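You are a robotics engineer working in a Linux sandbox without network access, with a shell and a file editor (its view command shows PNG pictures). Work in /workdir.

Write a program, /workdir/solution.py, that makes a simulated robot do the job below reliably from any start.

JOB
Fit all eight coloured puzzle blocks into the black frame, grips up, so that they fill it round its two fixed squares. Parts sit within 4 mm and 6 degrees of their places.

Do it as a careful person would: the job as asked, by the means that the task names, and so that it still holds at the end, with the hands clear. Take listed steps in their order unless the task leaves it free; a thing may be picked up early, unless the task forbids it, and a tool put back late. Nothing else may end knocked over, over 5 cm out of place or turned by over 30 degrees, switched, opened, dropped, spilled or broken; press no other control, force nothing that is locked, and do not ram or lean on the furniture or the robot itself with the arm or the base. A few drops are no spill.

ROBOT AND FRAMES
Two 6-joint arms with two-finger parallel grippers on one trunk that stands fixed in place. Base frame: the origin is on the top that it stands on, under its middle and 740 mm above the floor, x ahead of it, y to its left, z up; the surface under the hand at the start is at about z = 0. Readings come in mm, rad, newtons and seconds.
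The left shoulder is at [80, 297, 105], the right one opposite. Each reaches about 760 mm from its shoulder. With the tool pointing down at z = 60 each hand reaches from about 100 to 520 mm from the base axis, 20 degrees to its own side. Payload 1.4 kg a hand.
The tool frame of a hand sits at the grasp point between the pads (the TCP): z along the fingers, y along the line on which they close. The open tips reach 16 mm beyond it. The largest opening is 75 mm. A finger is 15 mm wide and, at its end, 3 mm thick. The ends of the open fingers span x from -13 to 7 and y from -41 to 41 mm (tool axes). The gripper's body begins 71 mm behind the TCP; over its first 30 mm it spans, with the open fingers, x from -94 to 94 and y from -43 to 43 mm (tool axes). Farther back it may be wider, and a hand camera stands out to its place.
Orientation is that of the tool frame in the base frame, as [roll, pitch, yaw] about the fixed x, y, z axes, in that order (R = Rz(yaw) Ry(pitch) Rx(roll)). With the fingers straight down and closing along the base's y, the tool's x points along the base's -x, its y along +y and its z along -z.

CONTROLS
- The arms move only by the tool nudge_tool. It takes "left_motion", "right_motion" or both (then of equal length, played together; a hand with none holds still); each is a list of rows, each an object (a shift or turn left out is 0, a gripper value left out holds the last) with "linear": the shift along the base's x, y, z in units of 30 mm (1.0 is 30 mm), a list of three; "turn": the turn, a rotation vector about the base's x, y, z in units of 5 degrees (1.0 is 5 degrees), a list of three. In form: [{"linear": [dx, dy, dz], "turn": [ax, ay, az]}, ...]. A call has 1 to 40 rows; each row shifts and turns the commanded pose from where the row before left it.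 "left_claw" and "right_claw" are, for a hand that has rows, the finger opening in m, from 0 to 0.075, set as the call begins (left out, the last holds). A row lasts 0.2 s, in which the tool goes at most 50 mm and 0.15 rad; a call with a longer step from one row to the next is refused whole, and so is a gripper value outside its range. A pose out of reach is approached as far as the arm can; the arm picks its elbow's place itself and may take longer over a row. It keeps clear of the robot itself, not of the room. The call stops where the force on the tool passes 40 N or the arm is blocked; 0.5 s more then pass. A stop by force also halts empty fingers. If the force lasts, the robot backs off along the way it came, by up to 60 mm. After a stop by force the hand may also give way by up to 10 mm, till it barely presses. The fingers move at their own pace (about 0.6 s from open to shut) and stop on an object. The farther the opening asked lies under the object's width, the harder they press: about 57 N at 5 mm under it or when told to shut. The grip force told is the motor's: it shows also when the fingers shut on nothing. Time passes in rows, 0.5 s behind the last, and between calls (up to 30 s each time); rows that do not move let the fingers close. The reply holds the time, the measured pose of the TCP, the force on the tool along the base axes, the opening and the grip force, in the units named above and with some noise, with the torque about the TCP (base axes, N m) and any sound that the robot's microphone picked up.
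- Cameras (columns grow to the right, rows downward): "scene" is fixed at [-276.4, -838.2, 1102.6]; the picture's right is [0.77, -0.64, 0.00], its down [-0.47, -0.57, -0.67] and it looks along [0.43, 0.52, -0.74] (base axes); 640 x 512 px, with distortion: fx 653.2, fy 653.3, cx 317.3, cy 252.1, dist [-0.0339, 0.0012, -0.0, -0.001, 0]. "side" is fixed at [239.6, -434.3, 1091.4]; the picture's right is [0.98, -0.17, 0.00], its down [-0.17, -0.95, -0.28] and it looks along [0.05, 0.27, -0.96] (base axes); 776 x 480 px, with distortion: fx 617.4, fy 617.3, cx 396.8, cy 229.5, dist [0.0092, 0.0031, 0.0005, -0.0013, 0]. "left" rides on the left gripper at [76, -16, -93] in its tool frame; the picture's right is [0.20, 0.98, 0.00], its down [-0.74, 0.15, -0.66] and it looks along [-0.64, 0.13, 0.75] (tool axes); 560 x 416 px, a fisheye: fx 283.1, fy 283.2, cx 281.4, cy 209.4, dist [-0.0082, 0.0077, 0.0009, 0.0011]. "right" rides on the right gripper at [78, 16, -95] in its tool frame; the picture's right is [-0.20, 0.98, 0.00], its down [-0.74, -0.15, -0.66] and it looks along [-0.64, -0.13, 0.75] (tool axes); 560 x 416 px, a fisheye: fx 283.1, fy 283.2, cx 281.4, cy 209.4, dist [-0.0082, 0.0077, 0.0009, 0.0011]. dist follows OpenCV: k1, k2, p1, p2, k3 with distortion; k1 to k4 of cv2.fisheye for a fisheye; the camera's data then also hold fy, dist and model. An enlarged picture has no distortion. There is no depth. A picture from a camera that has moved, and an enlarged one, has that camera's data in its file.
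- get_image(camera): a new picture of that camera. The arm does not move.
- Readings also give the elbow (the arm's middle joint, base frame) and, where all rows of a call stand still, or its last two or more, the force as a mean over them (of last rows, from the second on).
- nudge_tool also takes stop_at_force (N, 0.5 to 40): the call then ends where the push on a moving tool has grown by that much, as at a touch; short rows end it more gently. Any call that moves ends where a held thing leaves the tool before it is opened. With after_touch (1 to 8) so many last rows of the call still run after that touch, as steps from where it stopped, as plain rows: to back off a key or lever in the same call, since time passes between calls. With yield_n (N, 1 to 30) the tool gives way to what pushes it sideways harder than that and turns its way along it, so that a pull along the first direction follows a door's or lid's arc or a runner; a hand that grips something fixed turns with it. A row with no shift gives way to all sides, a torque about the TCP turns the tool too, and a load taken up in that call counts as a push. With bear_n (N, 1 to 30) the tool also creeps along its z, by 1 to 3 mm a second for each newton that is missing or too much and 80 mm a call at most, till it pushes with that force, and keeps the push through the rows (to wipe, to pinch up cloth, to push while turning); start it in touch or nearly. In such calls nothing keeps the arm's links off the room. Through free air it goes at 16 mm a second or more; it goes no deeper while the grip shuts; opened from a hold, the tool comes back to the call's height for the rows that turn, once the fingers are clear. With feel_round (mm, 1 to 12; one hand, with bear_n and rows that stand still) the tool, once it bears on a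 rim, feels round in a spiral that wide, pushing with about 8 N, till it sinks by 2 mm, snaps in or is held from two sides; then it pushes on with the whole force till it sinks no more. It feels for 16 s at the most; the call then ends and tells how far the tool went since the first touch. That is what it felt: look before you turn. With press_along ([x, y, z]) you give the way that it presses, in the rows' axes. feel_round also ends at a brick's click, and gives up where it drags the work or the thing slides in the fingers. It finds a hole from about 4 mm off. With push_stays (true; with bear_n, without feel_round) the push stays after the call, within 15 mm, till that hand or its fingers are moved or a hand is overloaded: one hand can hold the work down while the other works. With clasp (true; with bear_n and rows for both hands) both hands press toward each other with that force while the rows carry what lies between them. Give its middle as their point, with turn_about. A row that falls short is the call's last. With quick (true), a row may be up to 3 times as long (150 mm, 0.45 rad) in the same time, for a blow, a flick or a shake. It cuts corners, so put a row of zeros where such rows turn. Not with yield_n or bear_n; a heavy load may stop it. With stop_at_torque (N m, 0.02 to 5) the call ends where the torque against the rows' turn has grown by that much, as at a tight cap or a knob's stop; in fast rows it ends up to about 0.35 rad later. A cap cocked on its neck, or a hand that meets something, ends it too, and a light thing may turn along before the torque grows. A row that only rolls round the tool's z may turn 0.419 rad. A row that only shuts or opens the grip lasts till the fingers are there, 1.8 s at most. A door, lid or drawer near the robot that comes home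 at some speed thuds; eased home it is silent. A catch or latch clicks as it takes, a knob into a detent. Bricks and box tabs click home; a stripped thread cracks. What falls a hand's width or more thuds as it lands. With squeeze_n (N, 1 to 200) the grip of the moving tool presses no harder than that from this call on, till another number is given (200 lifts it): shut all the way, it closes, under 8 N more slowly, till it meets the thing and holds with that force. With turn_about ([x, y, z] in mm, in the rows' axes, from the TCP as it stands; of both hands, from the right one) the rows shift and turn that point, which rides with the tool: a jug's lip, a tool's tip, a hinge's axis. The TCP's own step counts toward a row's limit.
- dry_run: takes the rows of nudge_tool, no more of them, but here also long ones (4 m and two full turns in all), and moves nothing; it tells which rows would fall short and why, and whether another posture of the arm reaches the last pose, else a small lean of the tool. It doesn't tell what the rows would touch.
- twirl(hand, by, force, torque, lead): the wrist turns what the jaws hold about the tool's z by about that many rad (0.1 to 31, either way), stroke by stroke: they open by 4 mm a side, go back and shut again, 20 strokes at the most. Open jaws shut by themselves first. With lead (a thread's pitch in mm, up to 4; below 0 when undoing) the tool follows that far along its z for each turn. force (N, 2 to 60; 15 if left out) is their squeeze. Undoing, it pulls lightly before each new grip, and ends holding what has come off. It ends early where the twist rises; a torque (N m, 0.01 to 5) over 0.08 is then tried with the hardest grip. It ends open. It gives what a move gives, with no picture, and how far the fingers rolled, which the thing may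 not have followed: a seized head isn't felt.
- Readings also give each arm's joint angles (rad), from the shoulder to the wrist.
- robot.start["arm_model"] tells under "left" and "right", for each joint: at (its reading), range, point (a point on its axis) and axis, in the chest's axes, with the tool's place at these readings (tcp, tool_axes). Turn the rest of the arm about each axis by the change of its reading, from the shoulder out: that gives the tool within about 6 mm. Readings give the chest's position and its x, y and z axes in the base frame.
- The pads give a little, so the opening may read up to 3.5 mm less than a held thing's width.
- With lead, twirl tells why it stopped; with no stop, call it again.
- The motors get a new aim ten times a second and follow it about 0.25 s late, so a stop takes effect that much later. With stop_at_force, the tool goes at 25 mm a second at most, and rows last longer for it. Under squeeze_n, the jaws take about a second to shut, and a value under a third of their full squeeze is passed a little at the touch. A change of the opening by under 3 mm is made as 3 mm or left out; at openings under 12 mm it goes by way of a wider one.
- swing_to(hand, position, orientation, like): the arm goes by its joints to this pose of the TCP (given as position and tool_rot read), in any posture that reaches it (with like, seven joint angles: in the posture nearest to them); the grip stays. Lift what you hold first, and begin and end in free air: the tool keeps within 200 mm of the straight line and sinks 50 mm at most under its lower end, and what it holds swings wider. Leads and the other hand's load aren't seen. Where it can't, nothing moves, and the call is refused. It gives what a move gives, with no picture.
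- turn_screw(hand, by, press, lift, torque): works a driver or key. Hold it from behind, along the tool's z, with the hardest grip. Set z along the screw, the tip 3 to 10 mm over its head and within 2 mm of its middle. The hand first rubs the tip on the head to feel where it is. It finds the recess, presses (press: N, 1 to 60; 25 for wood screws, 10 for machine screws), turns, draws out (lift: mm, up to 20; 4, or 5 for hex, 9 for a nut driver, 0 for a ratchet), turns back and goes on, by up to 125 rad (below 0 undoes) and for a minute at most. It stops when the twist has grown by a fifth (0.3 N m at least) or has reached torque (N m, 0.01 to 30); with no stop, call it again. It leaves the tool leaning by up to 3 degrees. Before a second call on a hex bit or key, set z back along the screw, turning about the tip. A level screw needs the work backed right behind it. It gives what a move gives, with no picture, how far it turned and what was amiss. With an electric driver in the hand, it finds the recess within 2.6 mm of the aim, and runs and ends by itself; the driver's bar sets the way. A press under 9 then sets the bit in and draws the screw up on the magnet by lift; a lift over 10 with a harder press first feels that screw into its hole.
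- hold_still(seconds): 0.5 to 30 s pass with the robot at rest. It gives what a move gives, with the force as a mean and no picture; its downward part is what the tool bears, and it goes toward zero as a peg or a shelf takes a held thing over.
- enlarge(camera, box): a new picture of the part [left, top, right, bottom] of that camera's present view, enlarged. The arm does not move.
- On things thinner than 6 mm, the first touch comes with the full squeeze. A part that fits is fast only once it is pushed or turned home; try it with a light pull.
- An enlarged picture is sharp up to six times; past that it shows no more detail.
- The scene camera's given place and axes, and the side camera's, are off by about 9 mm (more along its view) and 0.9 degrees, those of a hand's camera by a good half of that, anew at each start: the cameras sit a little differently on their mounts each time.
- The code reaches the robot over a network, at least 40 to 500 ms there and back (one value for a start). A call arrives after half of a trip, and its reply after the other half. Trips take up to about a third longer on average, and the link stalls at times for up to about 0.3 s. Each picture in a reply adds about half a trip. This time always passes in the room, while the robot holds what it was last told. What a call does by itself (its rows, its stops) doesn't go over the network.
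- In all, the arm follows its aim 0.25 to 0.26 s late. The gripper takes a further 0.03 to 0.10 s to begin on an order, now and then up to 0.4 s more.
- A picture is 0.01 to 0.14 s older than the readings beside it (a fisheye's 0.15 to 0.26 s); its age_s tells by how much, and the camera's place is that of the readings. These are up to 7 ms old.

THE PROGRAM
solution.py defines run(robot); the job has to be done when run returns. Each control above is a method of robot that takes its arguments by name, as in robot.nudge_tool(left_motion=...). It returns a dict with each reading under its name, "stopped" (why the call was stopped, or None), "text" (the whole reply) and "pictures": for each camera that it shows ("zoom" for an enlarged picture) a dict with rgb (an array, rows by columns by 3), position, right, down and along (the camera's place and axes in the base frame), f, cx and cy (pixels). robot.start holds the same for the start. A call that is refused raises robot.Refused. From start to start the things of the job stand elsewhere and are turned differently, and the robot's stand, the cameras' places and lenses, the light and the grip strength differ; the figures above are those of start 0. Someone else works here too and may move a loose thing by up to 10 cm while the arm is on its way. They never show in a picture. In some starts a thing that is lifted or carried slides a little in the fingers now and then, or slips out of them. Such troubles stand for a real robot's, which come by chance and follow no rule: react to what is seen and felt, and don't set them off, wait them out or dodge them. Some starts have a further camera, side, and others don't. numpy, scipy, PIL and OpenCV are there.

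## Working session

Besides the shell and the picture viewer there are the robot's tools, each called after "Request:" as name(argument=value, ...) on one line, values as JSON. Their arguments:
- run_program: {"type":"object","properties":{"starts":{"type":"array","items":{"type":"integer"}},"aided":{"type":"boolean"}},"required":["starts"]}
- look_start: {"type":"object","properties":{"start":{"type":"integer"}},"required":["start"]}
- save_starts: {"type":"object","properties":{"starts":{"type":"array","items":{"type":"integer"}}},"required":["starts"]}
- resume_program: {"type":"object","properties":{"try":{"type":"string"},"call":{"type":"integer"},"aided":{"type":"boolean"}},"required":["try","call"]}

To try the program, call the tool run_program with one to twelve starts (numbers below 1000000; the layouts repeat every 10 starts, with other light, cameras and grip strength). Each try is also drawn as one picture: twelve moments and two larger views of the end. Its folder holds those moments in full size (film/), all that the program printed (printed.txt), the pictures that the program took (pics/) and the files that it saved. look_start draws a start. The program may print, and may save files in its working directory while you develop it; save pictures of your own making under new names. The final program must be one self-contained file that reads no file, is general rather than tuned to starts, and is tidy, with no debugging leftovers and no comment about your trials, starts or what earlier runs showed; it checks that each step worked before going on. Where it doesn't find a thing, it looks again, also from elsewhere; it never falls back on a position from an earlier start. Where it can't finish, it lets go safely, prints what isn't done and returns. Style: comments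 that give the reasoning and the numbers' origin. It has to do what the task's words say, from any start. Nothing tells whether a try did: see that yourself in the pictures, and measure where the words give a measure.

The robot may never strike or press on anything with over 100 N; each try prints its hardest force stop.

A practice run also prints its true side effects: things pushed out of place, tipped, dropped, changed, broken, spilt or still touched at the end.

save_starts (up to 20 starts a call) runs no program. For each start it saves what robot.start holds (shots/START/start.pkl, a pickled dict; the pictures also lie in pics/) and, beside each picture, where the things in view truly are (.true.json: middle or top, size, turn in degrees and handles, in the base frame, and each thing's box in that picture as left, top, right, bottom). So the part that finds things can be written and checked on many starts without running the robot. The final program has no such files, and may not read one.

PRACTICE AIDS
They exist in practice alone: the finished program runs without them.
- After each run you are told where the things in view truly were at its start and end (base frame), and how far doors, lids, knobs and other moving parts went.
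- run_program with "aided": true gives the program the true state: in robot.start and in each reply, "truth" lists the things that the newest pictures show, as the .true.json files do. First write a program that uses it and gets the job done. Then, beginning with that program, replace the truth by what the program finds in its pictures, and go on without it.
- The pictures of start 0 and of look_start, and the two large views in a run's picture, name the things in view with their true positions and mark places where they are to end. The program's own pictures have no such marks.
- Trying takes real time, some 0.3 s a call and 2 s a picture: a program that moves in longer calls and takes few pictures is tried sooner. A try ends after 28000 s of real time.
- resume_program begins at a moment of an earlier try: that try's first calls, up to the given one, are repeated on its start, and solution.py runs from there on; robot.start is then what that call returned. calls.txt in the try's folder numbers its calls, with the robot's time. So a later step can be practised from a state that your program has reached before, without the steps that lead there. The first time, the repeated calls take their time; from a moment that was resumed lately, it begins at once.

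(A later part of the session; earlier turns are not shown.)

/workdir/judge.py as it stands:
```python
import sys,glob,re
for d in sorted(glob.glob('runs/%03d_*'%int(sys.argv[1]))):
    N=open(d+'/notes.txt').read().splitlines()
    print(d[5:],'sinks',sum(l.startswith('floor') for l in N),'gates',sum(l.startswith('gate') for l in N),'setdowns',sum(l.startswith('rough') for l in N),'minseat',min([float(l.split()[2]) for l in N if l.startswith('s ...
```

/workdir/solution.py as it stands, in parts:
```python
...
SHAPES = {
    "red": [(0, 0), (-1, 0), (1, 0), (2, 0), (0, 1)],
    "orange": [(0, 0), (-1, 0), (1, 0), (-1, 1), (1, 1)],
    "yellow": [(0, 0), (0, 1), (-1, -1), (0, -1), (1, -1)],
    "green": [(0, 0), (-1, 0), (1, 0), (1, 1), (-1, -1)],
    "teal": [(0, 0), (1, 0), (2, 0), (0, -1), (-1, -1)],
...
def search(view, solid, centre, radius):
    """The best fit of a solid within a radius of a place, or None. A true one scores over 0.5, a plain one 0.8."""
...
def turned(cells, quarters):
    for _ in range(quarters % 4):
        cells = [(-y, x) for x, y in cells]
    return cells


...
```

Request:
run_program(starts=[50,51,52,53,54,55,56,57,58,59,68,64], aided=true)

```text
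start 50: the program ran to its end; ended at 963 s after 452 calls; force stops 0; side effects: none; picture: runs/022_start50/film.png
truly, at the start (base frame, mm): puzzle block middle [173.0, 62.0, 19.0], turned -70.0 degrees; puzzle block middle [469.0, -132.0, 22.0], turned 59.0 degrees; puzzle block middle [319.0, -368.0, 22.0], turned -107.0 degrees; puzzle block middle [93.0, -161.0, 21.0], turned 99.0 degrees; puzzle block middle [588.0, -319.0, 22.0], turned -7.0 degrees; puzzle block middle [406.0, -385.0, 22.0], turned -137.0 degrees; puzzle block middle [291.0, 15.0, 22.0], turned -53.0 degrees; puzzle block middle [632.0, -471.0, 20.0], turned 18.0 degrees; puzzle frame middle [378.0, -237.0, 16.0], turned -45.0 degrees; puzzle board middle [378.0, -237.0, 7.0], turned -45.0 degrees; orange t-shirt middle [307.0, 210.0, 35.0], its own corners (two of the hem, then the upper outer ends) [[247.0, 164.0, 2.0], [295.0, 227.0, 2.0], [392.0, 148.0, 1.0], [209.0, 229.0, 1.0]], the middle of its top edge [412.0, 229.0, 2.0], 17% lying open; green t-shirt middle [828.0, -309.0, 38.0], its own corners (two of the hem, then the upper outer ends) [[884.0, -333.0, 2.0], [820.0, -321.0, 1.0], [771.0, -227.0, 1.0], [852.0, -259.0, 1.0]], the middle of its top edge [812.0, -285.0, 64.0], 16% lying open
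truly, at the end (base frame, mm): puzzle block middle [358.0, -188.0, 27.0], turned -45.0 degrees; puzzle block middle [386.0, -202.0, 27.0], turned 135.0 degrees; puzzle block middle [422.0, -223.0, 27.0], turned -46.0 degrees; puzzle block middle [436.0, -251.0, 27.0], turned -45.0 degrees; puzzle block middle [344.0, -216.0, 27.0], turned -46.0 degrees; puzzle block middle [372.0, -258.0, 27.0], turned -45.0 degrees; puzzle block middle [386.0, -287.0, 27.0], turned -45.0 degrees; puzzle block middle [344.0, -259.0, 27.0], turned -45.0 degrees; puzzle frame middle [378.0, -237.0, 16.0], turned -45.0 degrees; puzzle board middle [378.0, -237.0, 7.0], turned -45.0 degrees; orange t-shirt middle [307.0, 210.0, 35.0], its own corners (two of the hem, then the upper outer ends) [[247.0, 164.0, 2.0], [295.0, 227.0, 2.0], [392.0, 148.0, 1.0], [209.0, 229.0, 1.0]], the middle of its top edge [412.0, 229.0, 2.0], 17% lying open
Setback with the yellow block: it is no longer where it was #331 [76]
All eight blocks are in the frame. #452 [107]

start 51: the program ran to its end; ended at 1179 s after 528 calls; force stops 0; side effects: none; picture: runs/022_start51/film.png
truly, at the start (base frame, mm): puzzle block middle [285.0, 23.0, 22.0], turned -8.0 degrees; puzzle block middle [500.0, -103.0, 22.0], turned -103.0 degrees; puzzle block middle [389.0, -353.0, 22.0], turned 138.0 degrees; puzzle block middle [193.0, -50.0, 22.0], turned 106.0 degrees; puzzle block middle [600.0, -222.0, 22.0], turned 113.0 degrees; puzzle block middle [515.0, -422.0, 22.0], turned 135.0 degrees; puzzle block middle [222.0, -224.0, 20.0], turned 135.0 degrees; puzzle block middle [677.0, -408.0, 22.0], turned 52.0 degrees; orange t-shirt middle [342.0, 246.0, 35.0], its own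 corners (two of the hem, then the upper outer ends) [[283.0, 199.0, 2.0], [330.0, 263.0, 2.0], [427.0, 183.0, 1.0], [244.0, 264.0, 1.0]], the middle of its top edge [449.0, 266.0, 2.0], 18% lying open; puzzle frame middle [414.0, -202.0, 16.0], turned -45.0 degrees; puzzle board middle [414.0, -202.0, 7.0], turned -45.0 degrees
truly, at the end (base frame, mm): puzzle block middle [393.0, -150.0, 27.0], turned -45.0 degrees; puzzle block middle [421.0, -164.0, 27.0], turned -45.0 degrees; puzzle block middle [456.0, -186.0, 27.0], turned -45.0 degrees; puzzle block middle [471.0, -215.0, 27.0], turned -45.0 degrees; puzzle block middle [379.0, -179.0, 27.0], turned -44.0 degrees; puzzle block middle [408.0, -222.0, 27.0], turned -45.0 degrees; puzzle block middle [422.0, -251.0, 27.0], turned -45.0 degrees; puzzle block middle [380.0, -221.0, 27.0], turned -45.0 degrees; puzzle frame middle [414.0, -201.0, 16.0], turned -45.0 degrees; orange t-shirt middle [342.0, 246.0, 35.0], its own corners (two of the hem, then the upper outer ends) [[283.0, 199.0, 2.0], [330.0, 263.0, 2.0], [427.0, 183.0, 1.0], [244.0, 264.0, 1.0]], the middle of its top edge [449.0, 266.0, 2.0], 18% lying open; puzzle board middle [414.0, -201.0, 7.0], turned -45.0 degrees
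All eight blocks are in the frame. #528 [112]

start 52: the program ran to its end; ended at 887 s after 425 calls; force stops 0; side effects: none; picture: runs/022_start52/film.png
truly, at the start (base frame, mm): puzzle block middle [187.0, 63.0, 20.0], turned -89.0 degrees; puzzle block middle [463.0, -63.0, 22.0], turned -57.0 degrees; puzzle block middle [617.0, -471.0, 22.0], turned -171.0 degrees; puzzle block middle [231.0, -24.0, 22.0], turned 53.0 degrees; puzzle block middle [606.0, -305.0, 22.0], turned -129.0 degrees; puzzle block middle [553.0, -382.0, 22.0], turned -167.0 degrees; puzzle block middle [175.0, -94.0, 22.0], turned -39.0 degrees; puzzle block middle [369.0, -367.0, 20.0], turned -50.0 degrees; orange t-shirt middle [342.0, 246.0, 34.0], its own corners (two of the hem, then the upper outer ends) [[283.0, 199.0, 2.0], [330.0, 263.0, 2.0], [427.0, 183.0, 1.0], [244.0, 264.0, 1.0]], the middle of its top edge [449.0, 266.0, 2.0], 18% lying open; puzzle frame middle [414.0, -202.0, 16.0], turned -45.0 degrees; puzzle board middle [414.0, -202.0, 7.0], turned -45.0 degrees
truly, at the end (base frame, mm): puzzle block middle [394.0, -152.0, 27.0], turned -45.0 degrees; puzzle block middle [422.0, -166.0, 27.0], turned 135.0 degrees; puzzle block middle [457.0, -187.0, 27.0], turned -45.0 degrees; puzzle block middle [471.0, -215.0, 27.0], turned -45.0 degrees; puzzle block middle [380.0, -179.0, 27.0], turned -46.0 degrees; puzzle block middle [408.0, -222.0, 27.0], turned -45.0 degrees; puzzle block middle [422.0, -251.0, 27.0], turned -45.0 degrees; puzzle block middle [379.0, -222.0, 27.0], turned -45.0 degrees; puzzle frame middle [414.0, -201.0, 16.0], turned -45.0 degrees; orange t-shirt middle [342.0, 246.0, 34.0], its own corners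 (two of the hem, then the upper outer ends) [[283.0, 199.0, 2.0], [330.0, 263.0, 2.0], [427.0, 183.0, 1.0], [244.0, 264.0, 1.0]], the middle of its top edge [449.0, 266.0, 2.0], 18% lying open; puzzle board middle [414.0, -202.0, 7.0], turned -45.0 degrees
All eight blocks are in the frame. #425 [100]

start 53: the program ran to its end; ended at 926 s after 437 calls; force stops 0; side effects: none; picture: runs/022_start53/film.png
truly, at the start (base frame, mm): puzzle block middle [361.0, 164.0, 20.0], turned -172.0 degrees; puzzle block middle [401.0, -45.0, 22.0], turned 95.0 degrees; puzzle block middle [258.0, -390.0, 22.0], turned 167.0 degrees; puzzle block middle [290.0, 140.0, 22.0], turned 101.0 degrees; puzzle block middle [291.0, -51.0, 22.0], turned 171.0 degrees; puzzle block middle [291.0, -489.0, 22.0], turned -120.0 degrees; puzzle block middle [156.0, -177.0, 22.0], turned -22.0 degrees; puzzle block middle [405.0, -493.0, 22.0], turned 69.0 degrees; puzzle frame middle [300.0, -185.0, 16.0], turned -90.0 degrees; puzzle board middle [300.0, -185.0, 7.0], turned -90.0 degrees; orange t-shirt middle [566.0, 181.0, 35.0], its own corners (two of the hem, then the upper outer ends) [[491.0, 191.0, 2.0], [569.0, 202.0, 2.0], [582.0, 77.0, 1.0], [510.0, 264.0, 1.0]], the middle of its top edge [653.0, 121.0, 2.0], 17% lying open; green t-shirt middle [567.0, -554.0, 38.0], its own corners (two of the hem, then the upper outer ends) [[589.0, -611.0, 2.0], [553.0, -556.0, 1.0], [585.0, -456.0, 1.0], [620.0, -536.0, 1.0]], the middle of its top edge [572.0, -526.0, 64.0], 16% lying open
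truly, at the end (base frame, mm): puzzle block middle [321.0, -134.0, 27.0], turned -90.0 degrees; puzzle block middle [331.0, -164.0, 27.0], turned -90.0 degrees; puzzle block middle [341.0, -204.0, 27.0], turned -90.0 degrees; puzzle block middle [331.0, -235.0, 27.0], turned -90.0 degrees; puzzle block middle [291.0, -144.0, 27.0], turned -90.0 degrees; puzzle block middle [281.0, -194.0, 27.0], turned -90.0 degrees; puzzle block middle [270.0, -224.0, 27.0], turned -90.0 degrees; puzzle block middle [261.0, -174.0, 27.0], turned -90.0 degrees; puzzle frame middle [301.0, -185.0, 16.0], turned -90.0 degrees; puzzle board middle [300.0, -185.0, 7.0], turned -90.0 degrees; orange t-shirt middle [566.0, 181.0, 35.0], its own corners (two of the hem, then the upper outer ends) [[491.0, 191.0, 2.0], [569.0, 202.0, 2.0], [582.0, 77.0, 1.0], [510.0, 264.0, 1.0]], the middle of its top edge [653.0, 121.0, 2.0], 17% lying open
All eight blocks are in the frame. #437 [104]

start 54: the program ran to its end; ended at 869 s after 469 calls; force stops 0; side effects: none; picture: runs/022_start54/film.png
truly, at the start (base frame, mm): puzzle block middle [184.0, 59.0, 20.0], turned 53.0 degrees; puzzle block middle [382.0, 3.0, 22.0], turned -74.0 degrees; puzzle block middle [592.0, -463.0, 22.0], turned 173.0 degrees; puzzle block middle [242.0, -12.0, 22.0], turned -87.0 degrees; puzzle block middle [553.0, -118.0, 18.0], turned 24.0 degrees; puzzle block middle [422.0, -428.0, 19.0], turned -58.0 degrees; puzzle block middle [240.0, -172.0, 22.0], turned 163.0 degrees; puzzle block middle [712.0, -353.0, 22.0], turned 17.0 degrees; orange t-shirt middle [342.0, 246.0, 34.0], its own corners (two of the hem, then the upper outer ends) [[283.0, 199.0, 2.0], [330.0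, 263.0, 2.0], [427.0, 183.0, 1.0], [244.0, 264.0, 1.0]], the middle of its top edge [449.0, 266.0, 2.0], 18% lying open; puzzle frame middle [414.0, -202.0, 16.0], turned -45.0 degrees; puzzle board middle [414.0, -202.0, 7.0], turned -45.0 degrees
truly, at the end (base frame, mm): puzzle block middle [393.0, -151.0, 27.0], turned -45.0 degrees; puzzle block middle [420.0, -166.0, 27.0], turned 135.0 degrees; puzzle block middle [455.0, -186.0, 27.0], turned -45.0 degrees; puzzle block middle [470.0, -215.0, 27.0], turned -45.0 degrees; puzzle block middle [378.0, -180.0, 27.0], turned -45.0 degrees; puzzle block middle [406.0, -222.0, 27.0], turned -45.0 degrees; puzzle block middle [421.0, -250.0, 27.0], turned -45.0 degrees; puzzle block middle [378.0, -222.0, 27.0], turned -44.0 degrees; puzzle frame middle [414.0, -201.0, 16.0], turned -45.0 degrees; orange t-shirt middle [342.0, 246.0, 34.0], its own corners (two of the hem, then the upper outer ends) [[283.0, 199.0, 2.0], [330.0, 263.0, 2.0], [427.0, 183.0, 1.0], [244.0, 264.0, 1.0]], the middle of its top edge [449.0, 266.0, 2.0], 18% lying open; puzzle board middle [414.0, -202.0, 7.0], turned -45.0 degrees
All eight blocks are in the frame. #469 [108]

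start 55: the program ran to its end; ended at 961 s after 472 calls; force stops 0; side effects: none; picture: runs/022_start55/film.png
truly, at the start (base frame, mm): puzzle block middle [193.0, -18.0, 22.0], turned 66.0 degrees; puzzle block middle [484.0, -158.0, 22.0], turned -9.0 degrees; puzzle block middle [537.0, -400.0, 22.0], turned -137.0 degrees; puzzle block middle [72.0, -140.0, 21.0], turned -94.0 degrees; puzzle block middle [563.0, -236.0, 22.0], turned -65.0 degrees; puzzle block middle [557.0, -488.0, 22.0], turned -1.0 degrees; puzzle block middle [208.0, -247.0, 22.0], turned -69.0 degrees; puzzle block middle [626.0, -320.0, 22.0], turned 109.0 degrees; orange t-shirt middle [307.0, 210.0, 35.0], its own corners (two of the hem, then the upper outer ends) [[247.0, 164.0, 2.0], [295.0, 227.0, 2.0], [392.0, 148.0, 1.0], [209.0, 229.0, 1.0]], the middle of its top edge [412.0, 229.0, 2.0], 17% lying open; puzzle frame middle [378.0, -237.0, 16.0], turned -45.0 degrees; puzzle board middle [378.0, -237.0, 7.0], turned -45.0 degrees
truly, at the end (base frame, mm): puzzle block middle [357.0, -187.0, 27.0], turned -45.0 degrees; puzzle block middle [385.0, -201.0, 27.0], turned 135.0 degrees; puzzle block middle [423.0, -223.0, 27.0], turned -45.0 degrees; puzzle block middle [436.0, -251.0, 27.0], turned -45.0 degrees; puzzle block middle [343.0, -215.0, 27.0], turned -45.0 degrees; puzzle block middle [371.0, -258.0, 27.0], turned -45.0 degrees; puzzle block middle [385.0, -286.0, 27.0], turned -45.0 degrees; puzzle block middle [343.0, -258.0, 27.0], turned -45.0 degrees; puzzle frame middle [378.0, -237.0, 16.0], turned -45.0 degrees; puzzle board middle [378.0, -237.0, 7.0], turned -45.0 degrees; orange t-shirt middle [307.0, 210.0, 35.0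], its own corners (two of the hem, then the upper outer ends) [[247.0, 164.0, 2.0], [295.0, 227.0, 2.0], [392.0, 148.0, 1.0], [209.0, 229.0, 1.0]], the middle of its top edge [412.0, 229.0, 2.0], 17% lying open
Setback with the orange block: the fingers do not get to its grip #29 [7]
All eight blocks are in the frame. #472 [109]

start 56: the program ran to its end; ended at 934 s after 499 calls; force stops 0; side effects: none; picture: runs/022_start56/film.png
truly, at the start (base frame, mm): puzzle block middle [157.0, 27.0, 21.0], turned -26.0 degrees; puzzle block middle [385.0, -23.0, 22.0], turned 158.0 degrees; puzzle block middle [508.0, -384.0, 22.0], turned 22.0 degrees; puzzle block middle [122.0, -88.0, 22.0], turned 120.0 degrees; puzzle block middle [582.0, -170.0, 22.0], turned -5.0 degrees; puzzle block middle [562.0, -435.0, 22.0], turned 45.0 degrees; puzzle block middle [303.0, 25.0, 22.0], turned -108.0 degrees; puzzle block middle [666.0, -311.0, 22.0], turned -79.0 degrees; orange t-shirt middle [341.0, 247.0, 34.0], its own corners (two of the hem, then the upper outer ends) [[283.0, 199.0, 2.0], [330.0, 263.0, 2.0], [427.0, 183.0, 1.0], [244.0, 264.0, 1.0]], the middle of its top edge [449.0, 267.0, 2.0], 18% lying open; puzzle frame middle [414.0, -202.0, 16.0], turned -45.0 degrees; puzzle board middle [414.0, -202.0, 7.0], turned -45.0 degrees
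truly, at the end (base frame, mm): puzzle block middle [393.0, -151.0, 27.0], turned -45.0 degrees; puzzle block middle [421.0, -165.0, 27.0], turned -45.0 degrees; puzzle block middle [456.0, -186.0, 27.0], turned -45.0 degrees; puzzle block middle [470.0, -215.0, 27.0], turned -45.0 degrees; puzzle block middle [379.0, -179.0, 27.0], turned -45.0 degrees; puzzle block middle [407.0, -222.0, 27.0], turned -45.0 degrees; puzzle block middle [421.0, -250.0, 27.0], turned -45.0 degrees; puzzle block middle [379.0, -221.0, 27.0], turned -45.0 degrees; puzzle frame middle [414.0, -201.0, 16.0], turned -45.0 degrees; orange t-shirt middle [341.0, 247.0, 34.0], its own corners (two of the hem, then the upper outer ends) [[283.0, 199.0, 2.0], [330.0, 263.0, 2.0], [427.0, 183.0, 1.0], [244.0, 264.0, 1.0]], the middle of its top edge [449.0, 267.0, 2.0], 18% lying open; puzzle board middle [414.0, -202.0, 7.0], turned -45.0 degrees
Setback with the blue block: it is no longer where it was #204 [53]
All eight blocks are in the frame. #499 [117]

start 57: the program ran to its end; ended at 827 s after 436 calls; force stops 0; side effects: none; picture: runs/022_start57/film.png
truly, at the start (base frame, mm): puzzle block middle [204.0, 107.0, 18.0], turned 65.0 degrees; puzzle block middle [330.0, -42.0, 22.0], turned 154.0 degrees; puzzle block middle [512.0, -378.0, 22.0], turned 83.0 degrees; puzzle block middle [223.0, 4.0, 22.0], turned -58.0 degrees; puzzle block middle [576.0, -247.0, 22.0], turned 40.0 degrees; puzzle block middle [300.0, -280.0, 22.0], turned 89.0 degrees; puzzle block middle [224.0, -155.0, 22.0], turned 133.0 degrees; puzzle block middle [666.0, -290.0, 22.0], turned 170.0 degrees; orange t-shirt middle [342.0, 246.0, 35.0], its own corners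 (two of the hem, then the upper outer ends) [[283.0, 199.0, 2.0], [330.0, 263.0, 2.0], [427.0, 183.0, 1.0], [244.0, 264.0, 1.0]], the middle of its top edge [449.0, 266.0, 2.0], 17% lying open; puzzle frame middle [414.0, -202.0, 16.0], turned -45.0 degrees; puzzle board middle [414.0, -202.0, 7.0], turned -45.0 degrees
truly, at the end (base frame, mm): puzzle block middle [393.0, -151.0, 27.0], turned -45.0 degrees; puzzle block middle [421.0, -166.0, 27.0], turned -45.0 degrees; puzzle block middle [456.0, -187.0, 27.0], turned -45.0 degrees; puzzle block middle [470.0, -215.0, 27.0], turned -45.0 degrees; puzzle block middle [380.0, -180.0, 27.0], turned -45.0 degrees; puzzle block middle [407.0, -222.0, 27.0], turned -46.0 degrees; puzzle block middle [421.0, -251.0, 27.0], turned -45.0 degrees; puzzle block middle [379.0, -222.0, 27.0], turned -45.0 degrees; puzzle frame middle [414.0, -201.0, 16.0], turned -45.0 degrees; orange t-shirt middle [342.0, 246.0, 35.0], its own corners (two of the hem, then the upper outer ends) [[283.0, 199.0, 2.0], [330.0, 263.0, 2.0], [427.0, 183.0, 1.0], [244.0, 264.0, 1.0]], the middle of its top edge [449.0, 266.0, 2.0], 17% lying open; puzzle board middle [414.0, -202.0, 7.0], turned -45.0 degrees
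Setback with the purple block: it is no longer where it was #19 [5]
All eight blocks are in the frame. #436 [106]

start 58: the program ran to its end; ended at 853 s after 388 calls; force stops 0; side effects: none; picture: runs/022_start58/film.png
truly, at the start (base frame, mm): puzzle block middle [156.0, 32.0, 22.0], turned -57.0 degrees; puzzle block middle [344.0, -22.0, 22.0], turned -122.0 degrees; puzzle block middle [255.0, -315.0, 22.0], turned 69.0 degrees; puzzle block middle [125.0, -73.0, 22.0], turned -149.0 degrees; puzzle block middle [474.0, -136.0, 22.0], turned 10.0 degrees; puzzle block middle [549.0, -417.0, 22.0], turned 81.0 degrees; puzzle block middle [197.0, -180.0, 22.0], turned 100.0 degrees; puzzle block middle [355.0, -400.0, 22.0], turned 136.0 degrees; puzzle frame middle [378.0, -237.0, 16.0], turned -45.0 degrees; puzzle board middle [378.0, -237.0, 7.0], turned -45.0 degrees; orange t-shirt middle [307.0, 210.0, 35.0], its own corners (two of the hem, then the upper outer ends) [[247.0, 164.0, 2.0], [295.0, 227.0, 2.0], [392.0, 148.0, 1.0], [209.0, 229.0, 1.0]], the middle of its top edge [412.0, 229.0, 2.0], 17% lying open; green t-shirt middle [828.0, -309.0, 38.0], its own corners (two of the hem, then the upper outer ends) [[884.0, -333.0, 2.0], [820.0, -321.0, 1.0], [771.0, -227.0, 1.0], [852.0, -259.0, 1.0]], the middle of its top edge [812.0, -285.0, 64.0], 16% lying open
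truly, at the end (base frame, mm): puzzle block middle [359.0, -187.0, 27.0], turned -45.0 degrees; puzzle block middle [387.0, -201.0, 27.0], turned -45.0 degrees; puzzle block middle [422.0, -222.0, 27.0], turned -45.0 degrees; puzzle block middle [436.0, -251.0, 27.0], turned -45.0 degrees; puzzle block middle [345.0, -215.0, 27.0], turned -45.0 degrees; puzzle block middle [372.0, -257.0, 27.0], turned -45.0 degrees; puzzle block middle [387.0, -286.0, 27.0], turned -45.0 degrees; puzzle block middle [344.0, -257.0, 27.0], turned -45.0 degrees; puzzle frame middle [379.0, -236.0, 16.0], turned -45.0 degrees; puzzle board middle [378.0, -237.0, 7.0], turned -45.0 degrees; orange t-shirt middle [307.0, 210.0, 35.0], its own corners (two of the hem, then the upper outer ends) [[247.0, 164.0, 2.0], [295.0, 227.0, 2.0], [392.0, 148.0, 1.0], [209.0, 229.0, 1.0]], the middle of its top edge [412.0, 229.0, 2.0], 17% lying open
All eight blocks are in the frame. #388 [99]

start 59: the program ran to its end; ended at 855 s after 466 calls; force stops 0; side effects: none; picture: runs/022_start59/film.png
truly, at the start (base frame, mm): puzzle block middle [207.0, -59.0, 22.0], turned 69.0 degrees; puzzle block middle [381.0, 12.0, 22.0], turned 123.0 degrees; puzzle block middle [639.0, -301.0, 22.0], turned -88.0 degrees; puzzle block middle [156.0, 35.0, 19.0], turned 49.0 degrees; puzzle block middle [537.0, -260.0, 22.0], turned 149.0 degrees; puzzle block middle [571.0, -363.0, 22.0], turned -138.0 degrees; puzzle block middle [276.0, 59.0, 22.0], turned -55.0 degrees; puzzle block middle [343.0, -279.0, 22.0], turned -50.0 degrees; orange t-shirt middle [342.0, 246.0, 34.0], its own corners (two of the hem, then the upper outer ends) [[283.0, 199.0, 2.0], [330.0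, 263.0, 2.0], [427.0, 183.0, 1.0], [244.0, 264.0, 1.0]], the middle of its top edge [449.0, 266.0, 2.0], 18% lying open; puzzle frame middle [414.0, -202.0, 16.0], turned -45.0 degrees; puzzle board middle [414.0, -202.0, 7.0], turned -45.0 degrees
truly, at the end (base frame, mm): puzzle block middle [393.0, -152.0, 27.0], turned -45.0 degrees; puzzle block middle [421.0, -167.0, 27.0], turned -45.0 degrees; puzzle block middle [458.0, -188.0, 27.0], turned -45.0 degrees; puzzle block middle [471.0, -216.0, 27.0], turned -45.0 degrees; puzzle block middle [380.0, -180.0, 27.0], turned -45.0 degrees; puzzle block middle [408.0, -223.0, 27.0], turned -45.0 degrees; puzzle block middle [422.0, -251.0, 27.0], turned -45.0 degrees; puzzle block middle [380.0, -223.0, 27.0], turned -45.0 degrees; puzzle frame middle [414.0, -202.0, 16.0], turned -45.0 degrees; orange t-shirt middle [342.0, 246.0, 34.0], its own corners (two of the hem, then the upper outer ends) [[283.0, 199.0, 2.0], [330.0, 263.0, 2.0], [427.0, 183.0, 1.0], [244.0, 264.0, 1.0]], the middle of its top edge [449.0, 266.0, 2.0], 18% lying open; puzzle board middle [414.0, -202.0, 7.0], turned -45.0 degrees
STOPPED 37 stopped in row 7 (right hand): the held thing left the tool; the commanded pose is now the measured one #37 [8]
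Setback with the red block: stopped in row 7 (right hand): the held thing left the tool; the commanded pose is now the measured one #37 [8]
Setback with the purple block: it is no longer where it was #182 [46]
All eight blocks are in the frame. #466 [109]

start 68: the program ran to its end; ended at 877 s after 457 calls; force stops 0; side effects: none; picture: runs/022_start68/film.png
truly, at the start (base frame, mm): puzzle block middle [156.0, 32.0, 22.0], turned -57.0 degrees; puzzle block middle [344.0, -22.0, 22.0], turned -122.0 degrees; puzzle block middle [255.0, -315.0, 22.0], turned 69.0 degrees; puzzle block middle [125.0, -73.0, 22.0], turned -149.0 degrees; puzzle block middle [474.0, -136.0, 22.0], turned 10.0 degrees; puzzle block middle [549.0, -417.0, 22.0], turned 81.0 degrees; puzzle block middle [197.0, -180.0, 22.0], turned 100.0 degrees; puzzle block middle [355.0, -400.0, 22.0], turned 136.0 degrees; puzzle frame middle [378.0, -237.0, 16.0], turned -45.0 degrees; puzzle board middle [378.0, -237.0, 7.0], turned -45.0 degrees; orange t-shirt middle [307.0, 210.0, 35.0], its own corners (two of the hem, then the upper outer ends) [[247.0, 164.0, 2.0], [295.0, 227.0, 2.0], [392.0, 148.0, 1.0], [209.0, 229.0, 1.0]], the middle of its top edge [412.0, 229.0, 2.0], 17% lying open; green t-shirt middle [828.0, -309.0, 38.0], its own corners (two of the hem, then the upper outer ends) [[884.0, -333.0, 2.0], [820.0, -321.0, 1.0], [771.0, -227.0, 1.0], [852.0, -259.0, 1.0]], the middle of its top edge [812.0, -285.0, 64.0], 16% lying open
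truly, at the end (base frame, mm): puzzle block middle [359.0, -187.0, 27.0], turned -45.0 degrees; puzzle block middle [387.0, -202.0, 27.0], turned -46.0 degrees; puzzle block middle [422.0, -223.0, 27.0], turned -45.0 degrees; puzzle block middle [436.0, -251.0, 27.0], turned -45.0 degrees; puzzle block middle [345.0, -215.0, 27.0], turned -45.0 degrees; puzzle block middle [373.0, -258.0, 27.0], turned -46.0 degrees; puzzle block middle [386.0, -287.0, 27.0], turned -45.0 degrees; puzzle block middle [344.0, -258.0, 27.0], turned -45.0 degrees; puzzle frame middle [379.0, -237.0, 16.0], turned -45.0 degrees; puzzle board middle [378.0, -237.0, 7.0], turned -45.0 degrees; orange t-shirt middle [307.0, 210.0, 35.0], its own corners (two of the hem, then the upper outer ends) [[247.0, 164.0, 2.0], [295.0, 227.0, 2.0], [392.0, 148.0, 1.0], [209.0, 229.0, 1.0]], the middle of its top edge [412.0, 229.0, 2.0], 17% lying open
Setback with the red block: the fingers do not get to its grip #241 [57]
All eight blocks are in the frame. #457 [110]

start 64: the program ran to its end; ended at 975 s after 482 calls; force stops 0; side effects: none; picture: runs/022_start64/film.png
truly, at the start (base frame, mm): puzzle block middle [184.0, 59.0, 20.0], turned 53.0 degrees; puzzle block middle [382.0, 3.0, 22.0], turned -74.0 degrees; puzzle block middle [592.0, -463.0, 22.0], turned 173.0 degrees; puzzle block middle [242.0, -12.0, 22.0], turned -87.0 degrees; puzzle block middle [553.0, -118.0, 18.0], turned 24.0 degrees; puzzle block middle [422.0, -428.0, 19.0], turned -58.0 degrees; puzzle block middle [240.0, -172.0, 22.0], turned 163.0 degrees; puzzle block middle [712.0, -353.0, 22.0], turned 17.0 degrees; orange t-shirt middle [342.0, 246.0, 34.0], its own corners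 (two of the hem, then the upper outer ends) [[283.0, 199.0, 2.0], [330.0, 263.0, 2.0], [427.0, 183.0, 1.0], [244.0, 264.0, 1.0]], the middle of its top edge [449.0, 266.0, 2.0], 18% lying open; puzzle frame middle [414.0, -202.0, 16.0], turned -45.0 degrees; puzzle board middle [414.0, -202.0, 7.0], turned -45.0 degrees
truly, at the end (base frame, mm): puzzle block middle [392.0, -151.0, 27.0], turned -45.0 degrees; puzzle block middle [421.0, -166.0, 27.0], turned 135.0 degrees; puzzle block middle [455.0, -187.0, 27.0], turned -45.0 degrees; puzzle block middle [470.0, -216.0, 27.0], turned -45.0 degrees; puzzle block middle [378.0, -179.0, 27.0], turned -45.0 degrees; puzzle block middle [406.0, -222.0, 27.0], turned -45.0 degrees; puzzle block middle [420.0, -250.0, 27.0], turned -45.0 degrees; puzzle block middle [378.0, -222.0, 27.0], turned -45.0 degrees; puzzle frame middle [414.0, -201.0, 16.0], turned -45.0 degrees; orange t-shirt middle [342.0, 246.0, 34.0], its own corners (two of the hem, then the upper outer ends) [[283.0, 199.0, 2.0], [330.0, 263.0, 2.0], [427.0, 183.0, 1.0], [244.0, 264.0, 1.0]], the middle of its top edge [449.0, 266.0, 2.0], 18% lying open; puzzle board middle [414.0, -202.0, 7.0], turned -45.0 degrees
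Setback with the blue block: it is no longer where it was #258 [67]
All eight blocks are in the frame. #482 [117]
```

```bash
cd /workdir; python3 judge.py 22; grep -h squares runs/022_*/notes.txt | cut -c1-90; python3 - <<'E'
from solution import *
def covers(free,names):
    if not names: yield {}; return
    first=min(free)
    for n in names:
        seen=set()
        for q in range(4):
            sh=turned(SHAPES[n],q); x,y=np.subtract(first,min(sh)); c=frozenset((x+a,y+b) for a,b in sh)
            if c<=free and c not in seen:
                seen.add(c)
                for r in covers(free-c,[m for m in names if m!=n]): yield {n:c,**r}
import re,glob,sys
l=[x for x in open('runs/022_start50/notes.txt') if x.startswith('squares')][0]
fixed=eval(re.search(r'\[.*?\]',l).group())
sys.stdout.write(str((fixed,len(list(covers(frozenset(set(itertools.product(range(7),range(6)))-set(fixed)),list(SHAPES))))))+'\n')
E
grep -n -B32 -A6 "do not get to its grip" runs/022_start55/notes.txt | cut -c1-200
```

```text
022_start50 sinks 8 gates 21 setdowns 1 minseat 0.89 minclose [0.0, 0.74, 0.76]
022_start51 sinks 8 gates 27 setdowns 2 minseat 0.85 minclose [0.78, 0.81, 0.82]
022_start52 sinks 8 gates 15 setdowns 2 minseat 0.91 minclose [0.72, 0.79, 0.8]
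022_start53 sinks 9 gates 21 setdowns 1 minseat 0.74 minclose [0.74, 0.78, 0.8]
022_start54 sinks 8 gates 17 setdowns 4 minseat 0.83 minclose [0.73, 0.73, 0.74]
022_start55 sinks 8 gates 15 setdowns 2 minseat 0.89 minclose [0.76, 0.76, 0.78]
022_start56 sinks 8 gates 20 setdowns 3 minseat 0.72 minclose [0.0, 0.72, 0.74]
022_start57 sinks 8 gates 20 setdowns 1 minseat 0.82 minclose [0.0, 0.77, 0.78]
022_start58 sinks 8 gates 19 setdowns 1 minseat 0.87 minclose [0.81, 0.84, 0.86]
022_start59 sinks 8 gates 15 setdowns 1 minseat 0.84 minclose [0.0, 0.77, 0.79]
022_start64 sinks 8 gates 21 setdowns 5 minseat 0.86 minclose [0.0, 0.73, 0.8]
022_start68 sinks 9 gates 22 setdowns 1 minseat 0.71 minclose [0.72, 0.77, 0.78]
squares [(2, 2), (6, 5)] [0.17 0.34 0.86 1.  ] #14
squares [(2, 2), (6, 5)] [0.19 0.36 1.   1.  ] #18
squares [(2, 2), (6, 5)] [0.07 0.32 1.   1.  ] #12
squares [(2, 2), (6, 5)] [0.   0.   0.58 0.74] #9
squares [(2, 2), (6, 5)] [0.14 0.46 1.   1.  ] #12
squares [(2, 2), (6, 5)] [0.16 0.36 0.99 1.  ] #8
squares [(2, 2), (0, 0)] [0.01 0.02 0.16 0.99] #12
squares [(2, 2), (6, 5)] [0.13 0.16 0.9  1.  ] #16
squares [(2, 2), (6, 5)] [0.16 0.37 1.   1.  ] #14
squares [(2, 2), (6, 5)] [0.07 0.18 0.86 1.  ] #11
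squares [(2, 2), (6, 5)] [0.06 0.21 0.85 1.  ] #17
squares [(2, 2), (6, 5)] [0.15 0.4  1.   1.  ] #12
squares [(2, 2), (6, 5)] [0.1  0.24 0.92 1.  ] #11
([(2, 2), (6, 5)], 1)
1-      go [ -0.35   3.43 -11.73   4.35   1.31  -2.4 ] [ 0.59  1.68  2.02 -0.23  0.06  0.11] #1
2-      go [ 3.57 -2.42 -0.03 -1.08 12.54 -0.31] [ 0.28  0.99  0.66 -0.68  0.2   0.22] #5
3-   [1] inspect 0.99 fra 1.00/231
4-   [2] close fra 0.98/412
5-squares [(2, 2), (6, 5)] [0.16 0.36 0.99 1.  ] #8
6-      go [ 2.31 -3.01 -6.52  7.53  1.6  -2.79] [-0.56  0.02  2.1  -0.09  0.11  0.29] #9
7-   [3] inspect 0.97 ora 0.97/91
8-   [4] close ora 0.93/170
9-BLOCK orange [  81.64 -157.66    8.55    0.13   -0.12   -0.06] True 0.00 [ 1.24 -0.66  2.6   1.04  1.65  1.29] #11
10-      go [ -4.24 -65.63  62.52 -16.05  12.75 174.18] [ -1.56   3.11  -8.07   0.73   1.1  -10.24] #12
11-   [5] close ora 0.95/194
12-take 35 [ 3.39  1.19 10.93  0.04  1.55 10.51] #14
13-      go [-2.86 -0.14 -0.03  3.25 -1.89 -1.72] [-0.08  0.78  0.09 -0.16 -0.13 -0.05] #15
14-   [6] close ora 0.92/184
15-take 35 [0.83 0.67 0.38 0.04 0.07 0.23] #16
16-      go [ -2.49  -2.68  37.96 -41.59  -2.85  -5.09] [-1.24  1.22 -8.9   0.37 -0.06  0.12] #18
17-   [7] close ora 0.88/164
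18-take 7 [1.26 0.67 8.97 0.37 0.07 0.08] #20
19-      inch [  0.   138.45   0.   -40.36  -0.    -0.  ] [ 4.4   7.39 12.8  13.28  9.6  11.6 ] #20
20-      inch [  0.   117.64   0.   -39.08  -0.    -0.  ] [ 4.4  11.14 12.8  23.38  9.6  11.6 ] #21
21-      inch [  0.    86.57   0.   -22.78  -2.02  -0.  ] [ 4.4  10.06 12.8  14.66  9.6  11.6 ] #22
22-      inch [  0.    59.33   0.   -19.47  -0.    -0.  ] [ 4.4  12.34 12.8  19.6  10.58 11.6 ] #23
23-      inch [ 0.   29.38  0.   -7.28 -2.3  -0.  ] [ 4.4   8.71 12.8  16.87 10.58 11.6 ] #24
24-      inch [ 0.   -0.    0.   10.49 -0.   -0.  ] [ 4.4   4.62 12.8   8.3  11.17 11.6 ] #25
25-      inch [ 0.   -0.    0.   10.49  0.   -0.  ] [ 4.4   4.62 12.8  20.17 11.17 11.6 ] #26
26-      inch [  0.   -15.3    0.    11.03   3.55  -0.  ] [ 4.4   4.62 12.8  28.6  11.17 11.6 ] #27
27-      inch [  0.   -13.58   0.    15.92   2.82  -0.  ] [ 4.4  21.24 12.8  28.6  15.56 11.6 ] #28
28-at grip [ 0.07  4.29  2.32  5.74  1.02 -0.62] #29
29:Setback with the orange block: the fingers do not get to its grip
30-      go [ -4.86 -20.38  -6.44  36.2    0.15   2.14] [-0.23  6.37  4.43 -0.55 -0.1  -0.34] #31
31-      go [-2.58 -0.7  -5.24  0.42  2.68 -5.33] [ 1.26  1.46  1.3  -0.18  0.32  0.16] #34
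32-   [8] inspect 0.98 fra 1.00/236
33-   [9] close fra 0.99/388
34-      go [ 1.05 -5.87 -3.17  4.03  0.51 15.7 ] [-0.57 -0.76  1.6  -0.03  0.29 -0.84] #37
35-   [10] inspect 0.95 ora 0.95/104
```

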